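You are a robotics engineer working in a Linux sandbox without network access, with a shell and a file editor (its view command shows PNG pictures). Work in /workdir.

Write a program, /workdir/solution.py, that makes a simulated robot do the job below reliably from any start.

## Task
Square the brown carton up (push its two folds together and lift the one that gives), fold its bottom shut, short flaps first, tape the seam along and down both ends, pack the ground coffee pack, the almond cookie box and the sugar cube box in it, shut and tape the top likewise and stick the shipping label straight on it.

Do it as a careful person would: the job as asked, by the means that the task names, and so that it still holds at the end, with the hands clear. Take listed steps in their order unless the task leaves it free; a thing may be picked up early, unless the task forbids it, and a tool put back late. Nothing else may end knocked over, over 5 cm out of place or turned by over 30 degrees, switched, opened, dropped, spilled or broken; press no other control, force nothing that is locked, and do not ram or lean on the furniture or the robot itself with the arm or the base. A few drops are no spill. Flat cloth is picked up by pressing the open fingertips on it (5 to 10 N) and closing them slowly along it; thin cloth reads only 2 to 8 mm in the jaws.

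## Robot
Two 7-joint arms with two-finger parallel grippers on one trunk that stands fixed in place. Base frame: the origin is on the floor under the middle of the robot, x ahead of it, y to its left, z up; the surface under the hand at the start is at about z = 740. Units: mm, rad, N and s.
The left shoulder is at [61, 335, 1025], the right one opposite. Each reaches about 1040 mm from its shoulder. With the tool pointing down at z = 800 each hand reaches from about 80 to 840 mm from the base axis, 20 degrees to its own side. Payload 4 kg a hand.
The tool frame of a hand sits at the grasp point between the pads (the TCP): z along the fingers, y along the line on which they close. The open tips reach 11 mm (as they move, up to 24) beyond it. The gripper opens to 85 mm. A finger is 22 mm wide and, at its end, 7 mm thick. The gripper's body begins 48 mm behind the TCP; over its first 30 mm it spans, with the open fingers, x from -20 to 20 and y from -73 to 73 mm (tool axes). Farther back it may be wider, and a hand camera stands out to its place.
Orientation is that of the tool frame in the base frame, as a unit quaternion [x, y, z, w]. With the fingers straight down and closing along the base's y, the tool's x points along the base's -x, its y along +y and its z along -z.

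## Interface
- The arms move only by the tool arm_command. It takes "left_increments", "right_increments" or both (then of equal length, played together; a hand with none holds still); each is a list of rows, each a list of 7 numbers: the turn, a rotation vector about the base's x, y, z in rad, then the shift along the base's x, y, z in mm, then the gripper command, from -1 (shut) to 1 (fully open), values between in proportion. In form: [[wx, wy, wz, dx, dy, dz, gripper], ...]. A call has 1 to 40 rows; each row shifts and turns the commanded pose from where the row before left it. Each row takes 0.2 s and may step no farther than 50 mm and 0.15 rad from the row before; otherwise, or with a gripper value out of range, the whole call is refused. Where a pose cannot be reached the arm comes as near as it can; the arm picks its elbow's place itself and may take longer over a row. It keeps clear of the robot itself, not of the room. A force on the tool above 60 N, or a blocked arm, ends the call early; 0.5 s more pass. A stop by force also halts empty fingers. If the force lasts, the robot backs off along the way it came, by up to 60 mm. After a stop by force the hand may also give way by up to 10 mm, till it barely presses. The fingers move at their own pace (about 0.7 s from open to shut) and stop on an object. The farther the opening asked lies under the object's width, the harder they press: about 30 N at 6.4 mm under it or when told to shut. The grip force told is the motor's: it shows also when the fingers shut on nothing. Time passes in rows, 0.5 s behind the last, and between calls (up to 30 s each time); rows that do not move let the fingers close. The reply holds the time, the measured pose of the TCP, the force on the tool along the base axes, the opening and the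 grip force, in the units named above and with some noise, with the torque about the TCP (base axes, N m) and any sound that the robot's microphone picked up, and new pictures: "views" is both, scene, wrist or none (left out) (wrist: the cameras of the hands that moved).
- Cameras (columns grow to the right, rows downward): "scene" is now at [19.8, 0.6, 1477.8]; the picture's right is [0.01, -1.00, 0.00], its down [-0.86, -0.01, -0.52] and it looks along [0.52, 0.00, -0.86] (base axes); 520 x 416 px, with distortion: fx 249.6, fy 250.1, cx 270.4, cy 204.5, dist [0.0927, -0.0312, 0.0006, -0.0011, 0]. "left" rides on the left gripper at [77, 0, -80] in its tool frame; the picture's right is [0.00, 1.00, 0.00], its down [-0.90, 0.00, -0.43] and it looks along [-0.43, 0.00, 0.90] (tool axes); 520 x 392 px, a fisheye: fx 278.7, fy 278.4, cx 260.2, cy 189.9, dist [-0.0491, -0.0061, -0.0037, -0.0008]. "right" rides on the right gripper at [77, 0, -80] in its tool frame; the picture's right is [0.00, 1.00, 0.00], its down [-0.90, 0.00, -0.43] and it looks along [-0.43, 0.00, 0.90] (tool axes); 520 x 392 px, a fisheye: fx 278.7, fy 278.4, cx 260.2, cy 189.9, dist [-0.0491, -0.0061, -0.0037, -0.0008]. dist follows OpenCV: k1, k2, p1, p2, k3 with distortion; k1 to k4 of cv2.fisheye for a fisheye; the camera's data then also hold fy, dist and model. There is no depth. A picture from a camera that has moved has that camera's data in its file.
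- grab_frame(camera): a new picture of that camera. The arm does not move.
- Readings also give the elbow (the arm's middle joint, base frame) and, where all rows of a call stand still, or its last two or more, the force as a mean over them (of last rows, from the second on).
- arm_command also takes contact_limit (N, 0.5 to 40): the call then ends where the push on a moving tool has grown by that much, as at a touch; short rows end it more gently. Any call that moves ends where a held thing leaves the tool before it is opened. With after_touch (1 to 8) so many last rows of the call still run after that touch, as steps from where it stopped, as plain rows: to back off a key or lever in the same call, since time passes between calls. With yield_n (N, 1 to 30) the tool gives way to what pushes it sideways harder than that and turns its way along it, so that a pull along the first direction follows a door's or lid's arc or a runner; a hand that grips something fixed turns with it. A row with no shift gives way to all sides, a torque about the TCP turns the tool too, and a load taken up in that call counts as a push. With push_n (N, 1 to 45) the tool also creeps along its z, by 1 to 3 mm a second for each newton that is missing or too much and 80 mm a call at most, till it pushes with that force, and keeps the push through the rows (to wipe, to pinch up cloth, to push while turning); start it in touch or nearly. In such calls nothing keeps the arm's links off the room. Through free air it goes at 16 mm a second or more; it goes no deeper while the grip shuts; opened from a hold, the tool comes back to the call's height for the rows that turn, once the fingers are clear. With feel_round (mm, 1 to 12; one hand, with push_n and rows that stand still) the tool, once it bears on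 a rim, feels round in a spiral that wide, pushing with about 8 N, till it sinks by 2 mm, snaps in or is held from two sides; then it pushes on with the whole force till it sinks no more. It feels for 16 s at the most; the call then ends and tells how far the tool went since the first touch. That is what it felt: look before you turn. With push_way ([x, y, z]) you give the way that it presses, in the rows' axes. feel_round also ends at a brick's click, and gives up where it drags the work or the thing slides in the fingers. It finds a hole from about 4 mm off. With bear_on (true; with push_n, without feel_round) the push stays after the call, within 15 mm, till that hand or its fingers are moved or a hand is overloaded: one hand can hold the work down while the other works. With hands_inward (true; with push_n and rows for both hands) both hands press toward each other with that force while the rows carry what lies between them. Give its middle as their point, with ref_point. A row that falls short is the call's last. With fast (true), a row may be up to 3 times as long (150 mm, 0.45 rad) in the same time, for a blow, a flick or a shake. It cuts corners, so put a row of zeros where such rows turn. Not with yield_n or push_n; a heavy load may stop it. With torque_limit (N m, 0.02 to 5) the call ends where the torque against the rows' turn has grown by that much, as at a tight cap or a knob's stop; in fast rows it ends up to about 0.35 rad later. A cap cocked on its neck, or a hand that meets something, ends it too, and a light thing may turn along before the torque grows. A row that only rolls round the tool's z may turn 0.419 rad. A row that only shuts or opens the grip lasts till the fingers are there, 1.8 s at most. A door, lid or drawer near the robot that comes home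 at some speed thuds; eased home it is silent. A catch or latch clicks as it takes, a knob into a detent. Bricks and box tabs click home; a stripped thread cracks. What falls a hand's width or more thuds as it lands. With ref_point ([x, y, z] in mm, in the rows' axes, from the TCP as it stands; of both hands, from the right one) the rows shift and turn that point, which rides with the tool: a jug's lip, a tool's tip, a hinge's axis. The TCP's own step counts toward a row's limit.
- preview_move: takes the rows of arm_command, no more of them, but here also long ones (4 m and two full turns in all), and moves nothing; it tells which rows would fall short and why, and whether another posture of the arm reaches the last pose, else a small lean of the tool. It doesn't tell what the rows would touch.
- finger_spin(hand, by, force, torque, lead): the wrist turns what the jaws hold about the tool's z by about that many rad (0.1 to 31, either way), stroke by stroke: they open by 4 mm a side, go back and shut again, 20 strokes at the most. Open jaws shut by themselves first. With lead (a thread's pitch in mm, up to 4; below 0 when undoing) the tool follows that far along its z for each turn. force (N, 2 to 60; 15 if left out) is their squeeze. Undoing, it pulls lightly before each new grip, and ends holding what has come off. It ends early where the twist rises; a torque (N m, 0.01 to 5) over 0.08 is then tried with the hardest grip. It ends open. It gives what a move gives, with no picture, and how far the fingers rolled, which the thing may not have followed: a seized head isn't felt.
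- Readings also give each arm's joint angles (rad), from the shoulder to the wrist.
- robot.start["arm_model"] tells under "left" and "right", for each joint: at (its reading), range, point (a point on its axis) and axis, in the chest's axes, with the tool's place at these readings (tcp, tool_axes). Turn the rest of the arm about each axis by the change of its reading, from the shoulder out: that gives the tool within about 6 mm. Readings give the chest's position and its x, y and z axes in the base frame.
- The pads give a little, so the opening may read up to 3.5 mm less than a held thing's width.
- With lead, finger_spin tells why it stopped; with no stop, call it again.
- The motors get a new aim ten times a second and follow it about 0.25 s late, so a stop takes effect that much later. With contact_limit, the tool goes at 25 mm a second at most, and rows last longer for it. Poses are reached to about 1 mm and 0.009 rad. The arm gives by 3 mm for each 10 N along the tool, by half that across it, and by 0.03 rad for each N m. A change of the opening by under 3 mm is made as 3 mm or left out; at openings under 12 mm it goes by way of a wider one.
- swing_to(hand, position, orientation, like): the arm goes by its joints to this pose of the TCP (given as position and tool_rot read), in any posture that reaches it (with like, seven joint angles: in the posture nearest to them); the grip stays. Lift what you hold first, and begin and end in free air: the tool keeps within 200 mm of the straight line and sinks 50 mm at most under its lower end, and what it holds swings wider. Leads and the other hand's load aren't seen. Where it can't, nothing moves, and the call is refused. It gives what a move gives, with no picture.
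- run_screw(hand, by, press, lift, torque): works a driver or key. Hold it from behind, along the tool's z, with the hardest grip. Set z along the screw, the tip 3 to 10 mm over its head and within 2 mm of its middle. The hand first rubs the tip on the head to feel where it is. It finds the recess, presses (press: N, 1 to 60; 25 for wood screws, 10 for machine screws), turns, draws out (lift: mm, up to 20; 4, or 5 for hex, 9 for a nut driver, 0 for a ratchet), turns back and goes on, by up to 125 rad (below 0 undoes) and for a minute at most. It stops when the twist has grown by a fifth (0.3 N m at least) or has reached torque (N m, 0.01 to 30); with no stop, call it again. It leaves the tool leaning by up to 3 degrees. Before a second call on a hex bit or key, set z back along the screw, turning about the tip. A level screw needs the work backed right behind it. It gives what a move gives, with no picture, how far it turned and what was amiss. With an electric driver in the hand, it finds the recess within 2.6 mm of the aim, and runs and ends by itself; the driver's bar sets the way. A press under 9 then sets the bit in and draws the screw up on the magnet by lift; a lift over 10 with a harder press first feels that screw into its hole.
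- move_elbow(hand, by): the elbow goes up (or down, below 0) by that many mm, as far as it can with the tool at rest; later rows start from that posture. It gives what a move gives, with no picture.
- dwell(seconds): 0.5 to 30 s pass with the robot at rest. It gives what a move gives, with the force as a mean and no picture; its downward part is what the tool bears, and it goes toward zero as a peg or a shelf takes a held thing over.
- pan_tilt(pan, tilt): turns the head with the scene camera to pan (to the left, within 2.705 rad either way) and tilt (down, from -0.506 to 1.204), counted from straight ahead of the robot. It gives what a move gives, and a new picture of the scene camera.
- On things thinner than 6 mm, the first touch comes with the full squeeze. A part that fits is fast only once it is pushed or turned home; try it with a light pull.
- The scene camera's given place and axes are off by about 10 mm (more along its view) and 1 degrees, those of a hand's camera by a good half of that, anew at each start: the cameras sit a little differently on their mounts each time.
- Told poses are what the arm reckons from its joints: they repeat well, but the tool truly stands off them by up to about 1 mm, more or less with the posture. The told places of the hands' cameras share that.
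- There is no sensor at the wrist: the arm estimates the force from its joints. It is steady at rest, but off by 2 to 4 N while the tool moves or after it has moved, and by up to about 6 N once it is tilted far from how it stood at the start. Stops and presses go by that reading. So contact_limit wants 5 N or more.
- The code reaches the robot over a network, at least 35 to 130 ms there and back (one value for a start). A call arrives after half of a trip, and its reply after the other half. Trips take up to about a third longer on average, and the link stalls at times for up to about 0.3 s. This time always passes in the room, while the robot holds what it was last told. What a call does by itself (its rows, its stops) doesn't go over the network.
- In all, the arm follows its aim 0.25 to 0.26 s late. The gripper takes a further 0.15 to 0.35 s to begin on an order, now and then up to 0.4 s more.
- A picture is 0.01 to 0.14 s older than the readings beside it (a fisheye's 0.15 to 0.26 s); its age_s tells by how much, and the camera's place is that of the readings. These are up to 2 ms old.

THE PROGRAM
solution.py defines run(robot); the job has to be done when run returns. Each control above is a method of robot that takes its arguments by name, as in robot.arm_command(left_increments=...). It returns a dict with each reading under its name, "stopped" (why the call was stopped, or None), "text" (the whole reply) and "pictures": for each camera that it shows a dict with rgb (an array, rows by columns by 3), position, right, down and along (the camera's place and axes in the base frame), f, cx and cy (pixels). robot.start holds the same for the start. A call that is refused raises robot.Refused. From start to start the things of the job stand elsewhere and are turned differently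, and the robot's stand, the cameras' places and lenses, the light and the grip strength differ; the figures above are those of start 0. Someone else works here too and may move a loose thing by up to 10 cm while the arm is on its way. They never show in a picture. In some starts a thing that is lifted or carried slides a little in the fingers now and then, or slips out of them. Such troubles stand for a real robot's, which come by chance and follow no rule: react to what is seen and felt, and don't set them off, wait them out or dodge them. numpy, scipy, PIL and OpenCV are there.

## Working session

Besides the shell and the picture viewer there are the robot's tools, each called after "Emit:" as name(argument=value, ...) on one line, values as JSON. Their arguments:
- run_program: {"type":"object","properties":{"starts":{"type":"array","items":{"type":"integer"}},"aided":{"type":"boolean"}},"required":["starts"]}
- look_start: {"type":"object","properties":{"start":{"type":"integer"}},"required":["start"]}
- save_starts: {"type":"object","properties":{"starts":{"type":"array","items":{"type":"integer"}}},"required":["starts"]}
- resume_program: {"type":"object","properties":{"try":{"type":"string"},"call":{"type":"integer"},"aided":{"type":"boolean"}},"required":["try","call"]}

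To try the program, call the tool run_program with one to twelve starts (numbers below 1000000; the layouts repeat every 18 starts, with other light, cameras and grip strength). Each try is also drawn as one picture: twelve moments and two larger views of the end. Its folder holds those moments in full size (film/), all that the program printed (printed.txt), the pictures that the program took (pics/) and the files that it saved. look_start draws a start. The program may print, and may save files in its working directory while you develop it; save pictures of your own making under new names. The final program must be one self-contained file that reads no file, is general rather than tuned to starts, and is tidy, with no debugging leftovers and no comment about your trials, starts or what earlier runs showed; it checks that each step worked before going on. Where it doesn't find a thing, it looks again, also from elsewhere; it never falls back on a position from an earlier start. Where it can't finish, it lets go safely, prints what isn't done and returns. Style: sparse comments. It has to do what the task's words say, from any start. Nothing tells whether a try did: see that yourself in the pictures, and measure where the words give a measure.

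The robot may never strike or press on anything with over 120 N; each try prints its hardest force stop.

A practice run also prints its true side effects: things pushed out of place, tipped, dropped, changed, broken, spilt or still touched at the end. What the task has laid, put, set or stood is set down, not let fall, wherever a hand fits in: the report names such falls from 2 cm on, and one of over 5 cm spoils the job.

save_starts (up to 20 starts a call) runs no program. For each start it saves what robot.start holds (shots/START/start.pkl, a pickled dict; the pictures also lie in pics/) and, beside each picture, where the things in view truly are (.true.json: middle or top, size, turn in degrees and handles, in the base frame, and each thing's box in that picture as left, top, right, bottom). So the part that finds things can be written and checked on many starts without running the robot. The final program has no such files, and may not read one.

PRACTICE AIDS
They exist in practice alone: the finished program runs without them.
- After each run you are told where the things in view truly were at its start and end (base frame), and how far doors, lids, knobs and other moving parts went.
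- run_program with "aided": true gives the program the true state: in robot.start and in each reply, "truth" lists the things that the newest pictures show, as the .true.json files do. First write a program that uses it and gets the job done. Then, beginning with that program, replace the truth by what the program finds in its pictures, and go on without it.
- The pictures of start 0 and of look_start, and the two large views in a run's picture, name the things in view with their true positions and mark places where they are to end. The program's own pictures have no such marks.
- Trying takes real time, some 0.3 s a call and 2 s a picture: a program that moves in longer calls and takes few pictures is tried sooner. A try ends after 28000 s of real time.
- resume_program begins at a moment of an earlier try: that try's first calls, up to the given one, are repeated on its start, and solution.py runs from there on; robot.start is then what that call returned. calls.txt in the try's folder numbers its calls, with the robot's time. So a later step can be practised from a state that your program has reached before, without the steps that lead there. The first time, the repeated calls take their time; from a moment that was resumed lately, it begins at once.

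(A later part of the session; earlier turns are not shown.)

```bash
cd /workdir; ls; wc -l src/*; cat src/70_job.py
```

```text
__pycache__
build.sh
cutexp.py
data.py
dev
dv.py
ed.py
exp.py
exps
insp.py
kmap.py
known.py
lg
lib.py
log.txt
maps.py
maps2.py
mk.py
mock.py
mockall.sh
mont.py
pic.py
pics
runs
seen.jsonl
shots
solution.py
src
start0
tl
tmp
tools_view.py
tp.py
walls.py
   148 src/00_base.py
   211 src/05_dbg.py
    85 src/10_arm.py
   159 src/20_bot.py
    65 src/30_shapes.py
   153 src/40_cam.py
   159 src/42_looks.py
   137 src/44_eyes.py
    61 src/45_truth.py
   207 src/50_paths.py
   163 src/60_plan.py
   709 src/70_job.py
  2257 total


class Job:
    def __init__(self, robot):
        self.bot = Bot(robot)
        self.eyes = Eyes(self.bot)
        self.places, self.box, self.depth = {}, None, None
        self.gun, self.gun_home, self.loaded = None, None, ()

    def others(self, *names):
        return {k: v for k, v in self.places.items() if k not in names}

    def park(self, *hands):
        spots = {h: vec(450, -60 + 440 * SIDE[h], 1060) for h in hands}
        paths = {h: [(p, FORWARD, 85)] for h, p in spots.items() if norm(p - self.bot.p[h]) > 10}
        if paths:
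            self.bot.travel(paths)

    def guesses(self, name):
        """Yields where to look for a thing: where it was, where the head sees it, then all over the table."""
        if name in self.places:
            yield self.places.pop(name)
        self.park(*HANDS)
        for place in self.eyes.search(name):
            yield place
            self.park(*HANDS)
        yield from (Place(x, y, 0) for y in (150, -50, -250, -450) for x in (440, 620, 800))

    def peer(self, name):
        """Measures a thing with a hand's camera from close by, and searches for it if need be."""
        height = 965 if name in (*GOODS, "label") else SAFE + 20
        for guess in self.guesses(name):
            for _ in range(2):
                point = middle(name, guess) + Z * 40
                h = "left" if point[1] > -170 else "right"
                self.park(OTHER[h])
                self.bot.travel({h: [peering_pose(h, point, height)]}, settle=1, strict=False)
                place = self.eyes.find(name, guess, [h])
                if not place:
                    break
                if norm(place.c - guess.c) < 65:
                    self.places[name] = place
                    return
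                guess = place
        raise Trouble("the %s isn't to be found" % name)

    def refind(self, name, cams):
        """Looks at a thing once more; tells whether it still lies where it did."""
        before = self.places.get(name)
        now = before and self.eyes.find(name, before, cams)
        if not now:
            self.peer(name)
            return False
        self.places[name] = now
        return now.near(before, 14, 6)

    def survey(self):
        """Finds all things from the head, then has the hands' cameras look closer."""
        self.park(*HANDS)
        self.places = self.eyes.survey()
        for name in (*GOODS, "label", "tape gun", "flat carton"):
            self.peer(name)
        leaflet = self.eyes.align(self.places) or next(self.eyes.search("leaflet"), None)
        if leaflet:
            self.places["leaflet"] = leaflet
        dbg_found(self.bot, "leaflet", leaflet, 0)
        self.depth = ground(self.places)

    def clear(self):
        """Sets aside those of the goods that lie where the carton has to stand or that it would put out of reach."""
        bot = self.bot
        spot = working_place(bot.arm, self.others("flat carton", *GOODS), self.depth, RIM_UP)
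        for k, (name, size) in enumerate(GOODS.items()):
            place, room = self.places[name], Room({**self.others("flat carton", *list(GOODS)[:k + 1]), "open carton": spot})
            free = Room({"open carton": spot}).gap(place.put(footprint(size))) > 40
            if free and (grasping(bot.arm, room, place, size) or dragging(bot.arm, room, self.depth, place, size)):
                continue
            for _ in range(3):
                try:
                    h = self.pick(name)
                    goal = spare_place(bot.arm, h, Room({**self.others(name), "open carton": spot}), self.depth, self.eyes.cloth, size)
                    dbg("   aside", name, h, goal.c, goal.yaw)
                    self.put_down(h, name, grasp_pose(goal, size), 130)
                    self.places[name] = goal
                    self.refind(name, [h])
                    break
                except Slipped:
                    self.withdraw()
                    self.peer(name)

    def slide(self, goal):
        """Drags the flat carton under the fingertips of both hands."""
        bot, flat = self.bot, self.places["flat carton"]
        turn = wrap(-90 - flat.toward(goal, 0.5).yaw)

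        def way(h, z):
            return [press_pose(h, slide_place(self.places["flat carton"], goal, k), turn, z) for k in np.linspace(0, 1, 6)]
        bot.travel({h: way(h, 110)[:1] + way(h, 6) for h in HANDS}, 880, settle=1)
        if not self.refind("flat carton", HANDS):
            return
        bot.both(lambda h: way(h, 25)[:1], step=30)
        bot.both(lambda h: way(h, 5.5)[:1], step=6, settle=1)
        bot.both(lambda h: way(h, 5.5), step=18, turn=0.08, settle=1)
        bot.both(lambda h: way(h, 110)[-1:], settle=1)
        self.places["flat carton"] = goal
        self.refind("flat carton", HANDS)

    def take_folds(self, high):
        """Brings the fingertips against both folds, higher than their creases by high, and gives the carton's place as they feel it."""
        bot = self.bot
        for _ in range(6):
            flat = self.places["flat carton"]
            goal = squaring_place(bot.arm, self.places)
            if goal is not flat:
                self.slide(goal)
                continue

            def folds(h, z=0, gap=8):
                flat = self.places["flat carton"]
                return shifted(lifter_pose(flat, 0, 200 + gap) if h == "left" else blocker_pose(flat, 17, gap + 1), Z * (z + high[h]))
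            ways = opening_paths(flat)
            bot.travel({h: [folds(h, 85), folds(h), *ways[h][::4], ways[h][-1]] for h in HANDS}, 870, settle=1)
            if not self.refind("flat carton", HANDS):
                continue
            bot.both(lambda h: [folds(h, 62)])
            down = not bot.both(lambda h: [folds(h)], step=8, touch=12) and all(bot.p[h][2] < folds(h)[0][2] + 3 for h in HANDS)
            if down and bot.both(lambda h: [folds(h, 0, -9)], step=4, touch=8):
                flat = self.places["flat carton"]
                return flat.moved(np.mean([(bot.p[h] - folds(h, 0, 0)[0]) @ flat.e1 for h in HANDS]), 0)
            bot.both(lambda h: [shifted(bot.pose(h), Z * 90)])
        raise Trouble("the flat carton can't be taken by its folds")

    def open_folds(self):
        """Pushes the folds together and lifts the left one. If it doesn't give, they are taken anew at other heights."""
        bot = self.bot
        for high in ((0, 0), (-1.2, 1), (0.8, -1.2), (-1.2, -1.2), (0.8, 1)):
            high = dict(zip(HANDS, high))
            flat = self.take_folds(high)
            ways = {h: [shifted(pose, Z * high[h]) for pose in way] for h, way in opening_paths(flat).items()}
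            bot.both(lambda h: ways[h][:11], step=25, settle=1)
            dbg("   give %.1f" % bot.give())
            dbg_peek(bot, "half")
            if -3 < bot.give() < 20:
                bot.both(lambda h: opening_paths(flat)[h][11:], step=25, settle=1, strict=False)
                return flat
            bot.both(lambda h: ways[h][10::-1], step=25)
            bot.both(lambda h: [shifted(ways[h][0], Z * z - flat.e1 * SIDE[h] * 16) for z in (0, 90)], step=25)
        raise Trouble("the flat carton doesn't give")

    def open_tube(self):
        """Opens the carton into a tube and bends that past upright so that it stays open."""
        bot, flat = self.bot, self.open_folds()
        dbg_peek(bot, "open")
        bot.go("right", bending_pose(flat, 105, 35), bending_pose(flat, 105, 10), step=40)
        bot.go("right", *(bending_pose(flat, a) for a in (105, 109, 114)), step=8)
        dbg_peek(bot, "taken")
        bot.play({"left": [shifted(bot.pose("left"), Z * 30 - flat.e1 * 60)], "right": [bending_pose(flat, a) for a in (120, 125, 129)]}, step=20, settle=1)
        dbg_peek(bot, "bent")
        bot.wait(12)
        bot.go("right", *(bending_pose(flat, a) for a in range(125, 99, -5)), bending_pose(flat, 94, 8), bending_pose(flat, 92, 45), step=14)
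        dbg_peek(bot, "free")
        return flat.moved(170 - SHOVE, 0, 90)

    def square(self):
        for _ in range(3):
            self.box = self.open_tube()
            self.overlook(208)
            if self.shows("right", tube_looks, least=0.75):
                del self.places["flat carton"]
                return
            self.peer("flat carton")
        raise Trouble("the carton doesn't stay squared up")

    def overlook(self, top):
        """Brings the right hand's camera over the carton; the left hand waits beside it."""
        p = self.bot.p["left"]
        aside = vec(430, max(p[1], self.box.c[1] + 270), max(p[2], 1000))
        self.bot.travel({"right": [overlook_pose(self.box, top)], "left": [(aside, FORWARD, 85)]}, 1000, settle=1)

    def shows(self, cam, looks, *free, least=0.45):
        """Tells whether the carton looks like that, at once or from another place, and keeps where it was seen."""
        box = self.eyes.carton(cam, self.box, looks, *free, least=least)
        if not box and cam == "right":
            self.bot.shift(cam, Z * 60 - self.box.e1 * 50, settle=1, strict=False)
        box = box or self.eyes.carton(cam if cam == "right" else "scene", self.box, looks, *free, least=least)
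        self.box = box or self.box
        return bool(box)

    def see(self, cam, state, looks, *free):
        if not self.shows(cam, looks, *free):
            raise Trouble("the carton isn't " + state)

    def see_open(self, rim, splay):
        self.overlook(rim + 70)
        self.see("right", "standing open", *open_shape(rim, 0, splay))

    def taped(self, top):
        self.overlook(top)
        return self.shows("right", lambda: shut_looks(top, True)) and self.eyes.taped(self.box, top)

    def carry(self, path, spot, roll, hold):
        """Takes the carton between both hands along path(hand, gap) and sets it down on the spot; tells whether it stayed between them."""
        bot = self.bot

        def down(h, lift, gap):
            return clamp_pose(h, spot, MIDDLE[roll] + lift, roll, gap, *hold)
        bot.travel({h: [shifted(path(h, 45)[0], Z * 60), *path(h, -6)[::3], down(h, 0, -6), down(h, 60, 45)] for h in HANDS})
        bot.both(lambda h: path(h, 45)[:1] + path(h, 22)[:1], settle=3)
        free = dict(bot.force)
        for gap in (-6, -10, -14):
            bot.both(lambda h: path(h, gap)[:1], step=6, settle=3)
            squeeze = np.mean([(bot.force[h] - free[h]) @ self.box.e2 * SIDE[h] for h in HANDS])
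            dbg("   squeeze %.1f at %d" % (squeeze, gap))
            if squeeze > 6:
                break
        ways, self.loaded = {h: path(h, gap) + [down(h, 12, gap)] for h in HANDS}, HANDS
        for k in range(-3, len(ways["left"]), 5):
            if squeeze > 6:
                bot.both(lambda h: ways[h][max(k, 0):k + 5], step=22, turn=0.1, settle=1)
            dbg_drop(bot, k)
            dbg("   give %.1f" % bot.give())
            if MOCK and not dbg("   mock"): continue
            if squeeze <= 6 or bot.give() < 3.5:
                across = bot.p["left"] - bot.p["right"]
                self.box = Place(*(bot.p["right"] + across / 2)[:2], math.degrees(math.atan2(-across[0], across[1])))
                if bot.give() < 1.5:
                    self.withdraw()
                else:
                    self.set_down()
                return False
        dbg_peek(bot, "over")
        bot.both(lambda h: [down(h, -2, gap)], step=4, settle=1)
        self.box, self.loaded = spot, ()
        dbg_peek(bot, "set")
        bot.both(lambda h: [shifted(bot.pose(h), down(h, 0, 8)[0] - down(h, 0, gap)[0])], step=8)
        bot.both(lambda h: [down(h, 25, 30), down(h, 130, 60)], step=35)
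        return True

    def lies(self, shut):
        """Finds the carton after a slip; tells whether it lies on a short wall."""
        for back in (0, 80):
            self.overlook(230 + back)
            found = self.eyes.fallen(self.box, shut)
            if found:
                self.box, lying = found
                return lying
        raise Trouble("the carton has slipped and can't be taken up again")

    def stand(self):
        """Squares the tube between the hands and stands it bottom up."""
        roll, spot = 90, working_place(self.bot.arm, self.places, self.depth, RIM_DOWN)
        for _ in range(4):
            if not self.carry(lambda h, gap: standing_path(h, self.box, roll, spot, gap), spot, 180, STAND_HOLD):
                roll = 90 if self.lies(False) else 180
                continue
            self.see_open(RIM_DOWN, 0)
            if self.box.near(spot, 25, 5) or roll == 180:
                return
            roll = 180
        raise Trouble("the hands don't hold the carton")

    def flip(self):
        roll, spot = 180, working_place(self.bot.arm, self.places, self.depth, RIM_UP)
        for _ in range(4):
            if not self.carry(lambda h, gap: flipping_path(h, self.box, roll, spot, gap), spot, 0, FLIP_HOLD):
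                roll = 90 if self.lies(True) else 180 * self.eyes.taped(self.box, RIM_DOWN + 4)
                continue
            self.see_open(RIM_UP, 0)
            if self.box.near(spot, 25, 5) or roll == 0:
                return
            roll = 0
        raise Trouble("the hands don't hold the carton")

    def turn(self, spot):
        """Moves the upright carton to another place."""
        for _ in range(4):
            there = self.carry(lambda h, gap: moving_path(h, self.box, spot, gap), spot, 0, FLIP_HOLD)
            if not self.taped(RIM_UP + 4):
                raise Trouble("the carton isn't standing shut")
            if there:
                return
        raise Trouble("the hands don't hold the carton")

    def spread(self, rim, angle):
        """Bends the long flaps outward: their creases give, and there is room for a hand."""
        bot, flaps = self.bot, spread_flaps(self.box, rim)
        bot.travel({h: [shifted(f.pose(0, 8), Z * 60 - f.out * 50), f.pose(0, 8), f.pose(angle)] for h, f in flaps.items()}, TABLE + rim + 144)
        bot.both(lambda h: [shifted(flaps[h].pose(0, 8), Z * 50), flaps[h].pose(0, 8)], step=20)
        bot.both(lambda h: [flaps[h].pose(a) for a in np.linspace(0, angle, 6)], step=14, settle=angle // 14)
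        dbg_peek(bot, "spread")
        bot.both(lambda h: [flaps[h].pose(0.7 * angle), flaps[h].pose(0.4 * angle), shifted(flaps[h].pose(0.35 * angle), Z * 80)], step=25)
        self.see_open(rim, 0.45 * angle)

    def fold_short(self, rim, splay):
< truncated lines 344-466 >
...t touches."""
        out = math.copysign(1, along)
        for firmer in (1.5, 3, 4.5):
            mark, off = self.bear(along, start, lean, *give)
            last = (mark - out * firmer, end - np.clip(off[2], -9, 4), lean)
            if self.lay(last, step=5):
                return last, mark + off[0]
            dbg("   NO RIP")
            along = mark + off[0] + out * 3
            self.roll((along, *last[1:]), (along, start, lean), step=8)
        raise Trouble("the tape doesn't stick to the carton's end")

    def tape_far_end(self, top):
        """Sticks the tape to the far wall and rolls it up onto the top; gives the roller's height there."""
        self.bot.travel({"right": self.gun.course(self.box, top, FAR_LEAN)}, carrying=True)
        self.roll((142, top + 20, FAR_LEAN), (132, top - TAIL, FAR_LEAN), step=30, settle=2)
        self.gun = self.eyes.gun() or self.gun
        (far, _, _), touch = self.tail(118, top - TAIL, top - 3, FAR_LEAN, 4.5, 9)
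        self.box, far = self.box.moved(touch - ROLLER_END, 0), far - touch + ROLLER_END
        over = top + (6 if top > RIM_DOWN else 3)
        self.roll((far, top, FAR_LEAN), (far - 2, over - 2, FAR_LEAN), (far - 6, over, FAR_LEAN), (80, over, FAR_LEAN), step=4, settle=2)
        return over + np.clip(self.roll((78, over, FAR_LEAN), settle=1)[2] - 4.5, -4, 4)

    def tape_near_end(self, top, over):
        """Rolls the tape round the edge and down the near wall, and tilts the gun till its blade cuts; tells whether it stayed whole till then."""
        sag = self.roll((-105, over, NEAR_LEAN), (-113, over - 1, NEAR_LEAN), (-118, top - 2, NEAR_LEAN), (-118, top - 6, NEAR_LEAN), step=3, settle=2)[2]
        (near, z, _), _ = self.tail(-114, top - 9 - np.clip(sag, -6, 3), top - TAIL, NEAR_LEAN, 2.2, 3.5)
        whole = "snap" not in self.bot.heard
        for push, lean in ((0, -47), (0, -42), (0, -38), (1, -35), (3, -32), (3, -50), (5, -40), (7, -30)):
            self.roll((near + push, z, lean), step=6, settle=2)
            if self.bot.heard.rfind("snap") > self.bot.heard.rfind("rip"):
                return whole
        raise Trouble("the tape isn't cut")

    def lay_strip(self, rim):
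        """Tapes the seam from the far wall to the near one, while the left hand holds the carton; tells whether the tape ran through."""
        bot, top, pressing = self.bot, rim + 4, self.bot.pose("left")
        self.fetch_gun()
        if norm(bot.p["left"] - pressing[0]) > 30:
            return False
        if norm(bot.pose("left")[0] - pressing[0]) > 0.5:
            bot.go("left", pressing, step=6, settle=2)
        bot.heard = ""
        over = self.tape_far_end(top)
        self.roll((76, over, FAR_LEAN))
        box, side = self.box, side_pose(self.box, rim)
        around = (side[0] + box.e2 * 40 - box.e1 * 60 + Z * 60, tool(-Z - box.e2 * 0.5, -box.e1 - box.e2), 85)
        bot.play({"left": [shifted(bot.pose("left"), Z * 27), around, shifted(side, Z * 15)], "right": [bot.pose("right")]}, carrying="right")
        bot.go("left", shifted(side, -Z * 19), step=10, settle=2)
        dbg_peek(bot, "side", "left")
        self.gun = self.eyes.gun() or self.gun
        along = self.lay((0, over, FAR_LEAN), (-96, over - 1.5, NEAR_LEAN), step=8)
        whole = self.tape_near_end(top, over - 1.5) and along
        self.roll((-135, top - TAIL, -38), step=8)
        dbg_peek(bot, "cut")
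        self.roll((-135, top - 30, -30, -120), (-80, top + 20, -25, -170), step=30)
        bot.go("left", shifted(side, Z * 30 + box.e2 * 30), shifted(side, Z * 100 + box.e2 * 80))
        return whole

    def tape(self, rim):
        """Lays a strip of tape; if it isn't whole, the flaps are pressed shut again for another one."""
        for _ in range(3):
            try:
                whole = self.lay_strip(rim)
            except Trouble as trouble:
                print("The taping was broken off: %s." % trouble)
                dbg_fail(self, trouble)
                whole = False
            self.return_gun()
            dbg_inspect(self, rim)
            if whole and self.taped(rim + 4):
                return
            self.hold_seam(rim)
        raise Trouble("the seam isn't taped")

    def drag(self, name, room):
        bot, size = self.bot, GOODS[name]
        choice = dragging(bot.arm, room, self.depth, self.places[name], size)
        if not choice:
            raise Trouble("the %s is out of reach" % name)
        h, R, d = choice
        dbg("   drag", name, h, d)

        def over(z):
            return drag_pose(R, self.places[name], size, z)
        self.park(OTHER[h])
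        bot.travel({h: [over(110), over(0), shifted(over(0), d), shifted(over(110), d)]}, 990, settle=1)
        if self.refind(name, [h]):
            bot.go(h, over(15), step=30)
            if bot.go(h, over(-8), step=4, touch=5):
                bot.go(h, shifted(bot.pose(h), -Z * 3), shifted(bot.pose(h), d - Z * 3), step=8, settle=1)
                self.places[name] = Place(*(self.places[name].c + d)[:2], self.places[name].yaw)
            bot.go(h, over(15), over(110), settle=1)
            self.refind(name, [h])

    def pick(self, name, then=()):
        """Takes one of the goods with a hand that also reaches the poses in then, and tells which; one that lies badly is dragged first."""
        bot, size = self.bot, GOODS[name]

        def grasp(z):
            return grasp_pose(self.places[name], size, z)
        for _ in range(8):
            room = Room({**self.others(name), **({"open carton": self.box} if self.box else {})})
            choice = grasping(bot.arm, room, self.places[name], size, then)
            if not choice:
                self.drag(name, room)
                continue
            h, self.places[name] = choice
            self.park(OTHER[h])
            bot.travel({h: [grasp(85), grasp(0), grasp(200)]}, 990, settle=1)
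            if not self.refind(name, [h]):
                continue
            bot.go(h, grasp(35))
            if not bot.go(h, grasp(0), step=8, touch=10) and abs(bot.jaws(h, size[1] - 8) + 1.5 - size[1]) < 5:
                self.loaded = (h,)
                bot.go(h, (*grasp(215)[:2], bot.grip[h]), step=35, settle=1, carrying=True)
                return h
            bot.jaws(h, size[1] + 18)
        raise Trouble("the %s can't be taken" % name)

    def put_down(self, h, name, pose, height):
        """Brings one of the goods from that height over the pose down to it, till it touches, and lets go."""
        bot, down = self.bot, (*pose[:2], self.bot.grip[h])
        bot.travel({h: [shifted(down, Z * height), down]}, 965, settle=1, carrying=True)
        if bot.width[h] < GOODS[name][1] - 6:
            raise Slipped("the %s slipped out" % name)
        slid, hang = self.eyes.slip(h, name) or (0 * Z, 15)
        down = shifted(down, -down[1] @ slid)
        bot.go(h, shifted(down, Z * height), shifted(down, Z * (20 + hang)), step=20, carrying=True)
        bot.go(h, shifted(down, -Z * 8), step=4, touch=6)
        dbg_peek(bot, "stowed", h)
        bot.jaws(h, GOODS[name][1] + 12)
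        self.loaded = ()
        bot.shift(h, Z * height, step=30, settle=1)

    def stow(self, name, along, level):
        for _ in range(6):
            try:
                pose = stow_pose(self.box, GOODS[name], along, level)
                h = self.pick(name, [shifted(pose, Z * (200 - level))])
                self.put_down(h, name, pose, 200 - level)
            except Slipped:
                self.withdraw()
                self.overlook(RIM_UP + 70)
                h = "right"
            self.box = self.eyes.carton(h, self.box, *open_shape(RIM_UP, 0, SPLAY * 2 / 3)) or self.box
            if self.eyes.packed(h, name, self.box):
                del self.places[name]
                return
            self.peer(name)
        raise Trouble("the %s doesn't get into the carton" % name)

    def pack(self):
        coffee, cookies, sugar = GOODS
        self.stow(coffee, 36, FLOOR)
        self.stow(cookies, -36, FLOOR)
        self.stow(sugar, 31, FLOOR + GOODS[coffee][2])
        self.see_open(RIM_UP, SPLAY * 2 / 3)

    def take_label(self, goal, top):
        """Takes the label by its free end with the left hand."""
        bot = self.bot
        for _ in range(4):
            self.peer("label")
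            self.park("right")
            label = self.places["label"]
            way = label_path(label, self.box)
            bot.travel({"left": way}, 960)
            bot.go("left", way[1], settle=1)
            if norm((self.eyes.find("label", label, ["left"]) or label).c - label.c) < 22:
                break
            bot.go("left", way[0])
        else:
            raise Trouble("the label can't be taken")
        beside, on, _ = label_poses(label, goal, top)
        bot.go("left", beside, step=25)
        bot.go("left", on, step=10, settle=1)
        bot.jaws("left", 0, 5)
        bot.shift("left", Z * 20, step=7)
        bot.go("left", (*shifted(dipped(on, 125, 27), -label.e1 * 20)[:2], 0), step=30, settle=1)

    def aim_label(self, goal, top):
        """Shows the label to the right hand's camera, and gives the left hand's pose that holds it straight, just over the goal."""
        bot, inward = self.bot, goal.moved(0, -20)
        lay = label_poses(self.places["label"], goal, top)[2]
        self.park("right")
        bot.travel({"left": [dipped(lay, 80, 20), shifted(lay, Z * 30), lay, shifted(lay, -goal.e1 * 40)]}, 930, step=35)
        bot.go("left", shifted(lay, Z * 30 + inward.c - goal.c), step=25, strict=False)
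        bot.travel({"right": [overlook_pose(inward, top + 20)]}, 1000, settle=1)
        held = self.eyes.label(inward, top + 32)
        if not held:
            bot.shift("right", Z * 50 + goal.e1 * 40, settle=1, strict=False)
            held = self.eyes.label(inward, top + 32)
        if not held:
            return None
        turn = rot(Z, goal.yaw - held.yaw)
        return goal.c + turn @ (bot.p["left"] - held.c) * (1, 1, 0) + Z * (lay[0][2] - TABLE), turn @ lay[1], 0

    def stick_label(self, lay, goal, top):
        """Pins the label's far end to the carton with the right hand while the left one slips out from under it; gives its place if it stays."""
        bot = self.bot
        finger = tips_at(tool(-Z + goal.e2 * 0.6, -goal.e2), goal.at(25, -5, top), 0, 11)
        bot.travel({"right": [shifted(finger, Z * 80 - goal.e2 * 50), finger]}, 960)
        bot.go("left", shifted(lay, Z * 30), lay, step=8, settle=1)
        dbg_peek(bot, "label down", "right")
        bot.go("right", shifted(finger, Z * 25), shifted(finger, Z * 12), step=25)
        bot.go("right", shifted(finger, -Z * 10), step=4, touch=8)
        bot.shift("right", -Z * 4.5, settle=3)
        bot.go("left", (lay[0] + Z * 1.5, lay[1], 16), settle=3)
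        bot.shift("left", -goal.e1 * 40, step=6, strict=False)
        dbg_peek(bot, "label free", "right")
        bot.play({"left": [dipped(shifted(bot.pose("left"), goal.e1 * 15), 60, 20)], "right": [shifted(finger, Z * 40)]}, strict=False)
        bot.go("left", tips_at(tool(-Z - goal.e2 * 0.5, goal.e1), goal.at(20, 180, top + 110), 0), strict=False)
        bot.go("right", overlook_pose(goal, top - 20), settle=1)
        return self.eyes.label(goal, top + 2)

    def label(self):
        """Sticks the label on a long flap and presses it all over."""
        bot, top = self.bot, RIM_UP + 4
        spot = labelling_place(bot.arm, self.places, self.box)
        if spot is not self.box:
            self.turn(spot)
        goal, lay, stuck = self.box.moved(0, 38), None, None
        for _ in range(4):
            if not lay:
                self.take_label(goal, top)
            lay = self.aim_label(goal, top)
            stuck = lay and self.stick_label(lay, goal, top)
            if stuck:
                break
        else:
            raise Trouble("the label doesn't stay on the carton")
        for along in (36, 0, -36):
            dab = tips_at(tool(-Z, goal.e1), stuck.at(along, 0, top), 26)
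            bot.go("right", shifted(dab, Z * 25), shifted(dab, Z * 8), step=25)
            bot.go("right", shifted(dab, -Z * 12), step=4, touch=8)
            bot.go("right", shifted(bot.pose("right"), -Z * 3), shifted(dab, Z * 25), step=15)
        bot.travel({"right": [overlook_pose(goal, top - 20)]}, 900, settle=1)
        stuck = self.eyes.label(stuck, top)
        dbg_peek(bot, "label end")
        self.park(*HANDS)
        if not stuck or abs(stuck.yaw - goal.yaw) > 8:
            raise Trouble("the label doesn't lie straight on the carton")

    def withdraw(self):
        """Opens the hands that held something and lifts them."""
        hands, self.loaded = self.loaded, ()
        apart = unit(self.bot.p["left"] - self.bot.p["right"]) * 45 * (len(hands) - 1)
        free = {h: (self.bot.aim[h][0] + apart * SIDE[h], self.bot.aim[h][1], 85) for h in hands}
        self.bot.play({h: [pose] for h, pose in free.items()}, step=10, settle=3, strict=False)
        self.bot.play({h: [raised(h, pose, SAFE)] for h, pose in free.items()}, strict=False)

    def set_down(self):
        """Lowers what the hands may still hold till it touches, and lets go."""
        bot, lowest = self.bot, TABLE + (125 if len(self.loaded) > 1 else 25)
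        bot.play({h: [shifted(bot.pose(h), Z * min(0, lowest - bot.p[h][2]))] for h in self.loaded}, step=8, touch=8, strict=False)
        self.withdraw()

    def let_go(self):
        """Sets down what the hands hold and takes them out of the way."""
        bot = self.bot
        if self.loaded:
            self.set_down()
        for h in HANDS:
            bot.go(h, raised(h, bot.pose(h), SAFE + 60), strict=False)
        if self.gun and bot.width["right"] > 10:
            self.lower_gun()
        self.park(*HANDS)

    def steps(self):
        return (("finding the things", lambda: (self.survey(), self.clear())), ("squaring the carton", self.square), ("standing it bottom up", self.stand),
                ("folding the bottom", lambda: (self.spread(RIM_DOWN, 45), self.shut(RIM_DOWN, 30))), ("taping the bottom", lambda: self.tape(RIM_DOWN)),
                ("turning the carton over", self.flip), ("opening the top", lambda: self.spread(RIM_UP, 85)), ("packing", self.pack),
                ("folding the top", lambda: self.shut(RIM_UP, SPLAY)), ("taping the top", lambda: self.tape(RIM_UP)), ("labelling", self.label))


def run(robot):
    robot = dbg_robot(robot)
    job = Job(robot)
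    steps = job.steps()
    for k, (_, step) in enumerate(steps):
        if dbg_stage(job, k, _): continue
        try:
            step()
        except Exception as trouble:
            dbg_fail(job, trouble)
            print("Stopped: %s. Not done: %s." % (trouble, ", ".join(name for name, _ in steps[k:])))
            with contextlib.suppress(Trouble, robot.Refused):
                job.let_go()
            dbg_end(job)
            return
    dbg_stage(job, len(steps), "end")
    dbg_end(job)
```

```bash
cd /workdir; sed -n 262,400p src/70_job.py
```

```text
    def flip(self):
        roll, spot = 180, working_place(self.bot.arm, self.places, self.depth, RIM_UP)
        for _ in range(4):
            if not self.carry(lambda h, gap: flipping_path(h, self.box, roll, spot, gap), spot, 0, FLIP_HOLD):
                roll = 90 if self.lies(True) else 180 * self.eyes.taped(self.box, RIM_DOWN + 4)
                continue
            self.see_open(RIM_UP, 0)
            if self.box.near(spot, 25, 5) or roll == 0:
                return
            roll = 0
        raise Trouble("the hands don't hold the carton")

    def turn(self, spot):
        """Moves the upright carton to another place."""
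        for _ in range(4):
            there = self.carry(lambda h, gap: moving_path(h, self.box, spot, gap), spot, 0, FLIP_HOLD)
            if not self.taped(RIM_UP + 4):
                raise Trouble("the carton isn't standing shut")
            if there:
                return
        raise Trouble("the hands don't hold the carton")

    def spread(self, rim, angle):
        """Bends the long flaps outward: their creases give, and there is room for a hand."""
        bot, flaps = self.bot, spread_flaps(self.box, rim)
        bot.travel({h: [shifted(f.pose(0, 8), Z * 60 - f.out * 50), f.pose(0, 8), f.pose(angle)] for h, f in flaps.items()}, TABLE + rim + 144)
        bot.both(lambda h: [shifted(flaps[h].pose(0, 8), Z * 50), flaps[h].pose(0, 8)], step=20)
        bot.both(lambda h: [flaps[h].pose(a) for a in np.linspace(0, angle, 6)], step=14, settle=angle // 14)
        dbg_peek(bot, "spread")
        bot.both(lambda h: [flaps[h].pose(0.7 * angle), flaps[h].pose(0.4 * angle), shifted(flaps[h].pose(0.35 * angle), Z * 80)], step=25)
        self.see_open(rim, 0.45 * angle)

    def fold_short(self, rim, splay):
        """Folds both short flaps at once, then holds them down with the open right hand."""
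        bot, box = self.bot, self.box
        short, long = short_flaps(box, rim), long_flaps(box, rim)
        ways = {h: [shifted(f.pose(0, 22), Z * 50), f.pose(0, 22), f.pose(120), *long[h].approach(splay), long[h].pose(90)] for h, f in short.items()}
        bot.travel(ways, TABLE + rim + 120)
        bot.both(lambda h: [short[h].pose(0, 22)], step=25)
        bot.both(lambda h: [short[h].pose(a) for a in range(0, 121, 15)], step=14, settle=12)
        dbg_peek(bot, "short")
        off = {h: [f.pose(70), shifted(f.pose(60), Z * 75)] for h, f in short.items()}
        bot.play({"left": off["left"] + long["left"].approach(splay)[:1], "right": off["right"] + [holding_pose(box, rim, 135)]}, step=40, settle=1)
        self.see("right", "standing with its short flaps folded", *open_shape(rim, -60, splay * 2 / 3))
        bot.play({"left": long_flaps(self.box, rim)["left"].approach(splay), "right": [holding_pose(self.box, rim, 70)]}, step=40)
        bot.go("right", holding_pose(self.box, rim, 0), step=14, settle=1)
        dbg_peek(bot, "pressed")

    def shut(self, rim, splay):
        """Folds the short flaps, then the long ones, which stand out by up to splay; the left hand stays on the seam."""
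        self.fold_short(rim, splay)
        bot, box = self.bot, self.box
        long = long_flaps(box, rim)

        def fold(h):
            return [long[h].pose(a) for a in range(-splay, 91, 15)] + [long[h].pose(90, -3 - 5 * (h == "left"))]
        bot.go("left", *fold("left"), step=16, settle=1)
        dbg_peek(bot, "long 1")
        bot.go("right", holding_pose(box, rim, 115), *long["right"].approach(splay))
        bot.go("right", *fold("right"), step=16, settle=6)
        dbg_peek(bot, "long 2")
        off = {h: [f.pose(60), shifted(f.pose(45), Z * 40)] for h, f in long.items()}
        bot.play(off)
        self.hold_seam(rim)

    def hold_seam(self, rim):
        """Presses both long flaps, which have sprung back a little, shut with the left hand, which stays there."""
        self.overlook(rim + 45)
        self.see("right", "standing with its flaps folded", *open_shape(rim, -88, -53))
        bot, box = self.bot, self.box
        onto, span = span_approach(box, rim), span_pose(box, rim)
        bot.travel({"right": [(box.at(0, -230, rim + 150), FORWARD, 60)]})
        bot.travel({"left": [*onto, span, side_pose(box, rim)]}, 1000)
        bot.go("left", onto[1], settle=2)
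        free = bot.force["left"][2]
        bot.go("left", shifted(span, Z * 20), shifted(span, -Z * 15), step=12, settle=3)
        bot.shift("left", Z * np.clip((bot.force["left"][2] - free - 24) / 2, -8, 5), settle=3)
        dbg_peek(bot, "span %.1f" % (bot.force["left"][2] - free))
        if not 10 < bot.force["left"][2] - free < 40:
            raise Trouble("the flaps don't shut")
        self.see("left", "shut", lambda: shut_looks(rim + 4, False))

    def fetch_gun(self):
        bot = self.bot

        def grip(z):
            gun = self.places["tape gun"]
            return gun.at(*GUN_GRIP[:2], 29 + GUN_GRIP[2] + z), gun.R @ FORWARD, 55
        for _ in range(5):
            bot.travel({"right": [grip(110), grip(0), grip(250)]}, 960, settle=1)
            if not self.refind("tape gun", ["right"]):
                continue
            bot.go("right", grip(50))
            if not bot.go("right", grip(0), step=8, touch=15) and 16 < bot.jaws("right", 0, 6) < 28:
                self.gun_home = self.gun_home or self.places["tape gun"]
                bot.go("right", (*grip(150)[:2], 0), step=35, settle=2)
                if bot.width["right"] > 10:
                    self.gun = self.eyes.gun()
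                    if self.gun:
                        return
                    bot.go("right", (*grip(0)[:2], 0), step=10, settle=1)
            bot.jaws("right", 55)
        raise Trouble("the tape gun can't be taken")

    def lower_gun(self):
        """Lowers the gun onto its place; if its nose hangs, it turns level in the fingers as it lands."""
        bot, gun = self.bot, self.gun
        home, self.places["tape gun"] = self.gun_home.moved(0.3 * gun.droop, 0), self.gun_home

        def grip(z):
            return home.at(*gun.p[:2], max(29 + gun.p[2], 27) + z), home.R @ FORWARD, 0
        hang = 205 * sind(max(gun.droop, 0))
        bot.travel({"right": [grip(250), grip(0)]}, carrying=True)
        bot.go("right", grip(hang + 20), carrying=True)
        bot.go("right", grip(0), step=10, settle=1)
        bot.jaws("right", 55)
        bot.shift("right", Z * 110, settle=1)

    def return_gun(self):
        """Brings the gun back to where it was taken from, also from where it has fallen."""
        for _ in range(4):
            with contextlib.suppress(Slipped):
                if self.gun and self.bot.width["right"] > 10:
                    self.lower_gun()
            self.gun = None
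            self.refind("tape gun", ["right"])
            if not self.gun_home or self.places["tape gun"].near(self.gun_home, 30, 15):
                self.gun_home = None
                return
            self.fetch_gun()
        raise Trouble("the tape gun can't be put back")

    def roll(self, *marks, **how):
        """Moves the gun's roller through marks (along, height, lean); gives how far it is held off the last, along the carton's axes."""
        self.bot.go("right", *(self.gun.slewed(self.gun.pose(self.box, *m)) for m in marks), carrying=True, strict=False, **how)
        dbg_roller(self.bot, self.gun, self.box, marks[-1])
        return self.box.local(self.gun.roller(self.bot.p["right"], self.bot.R["right"])) - (marks[-1][0], 0, marks[-1][1])

    def lay(self, *marks, step):
```

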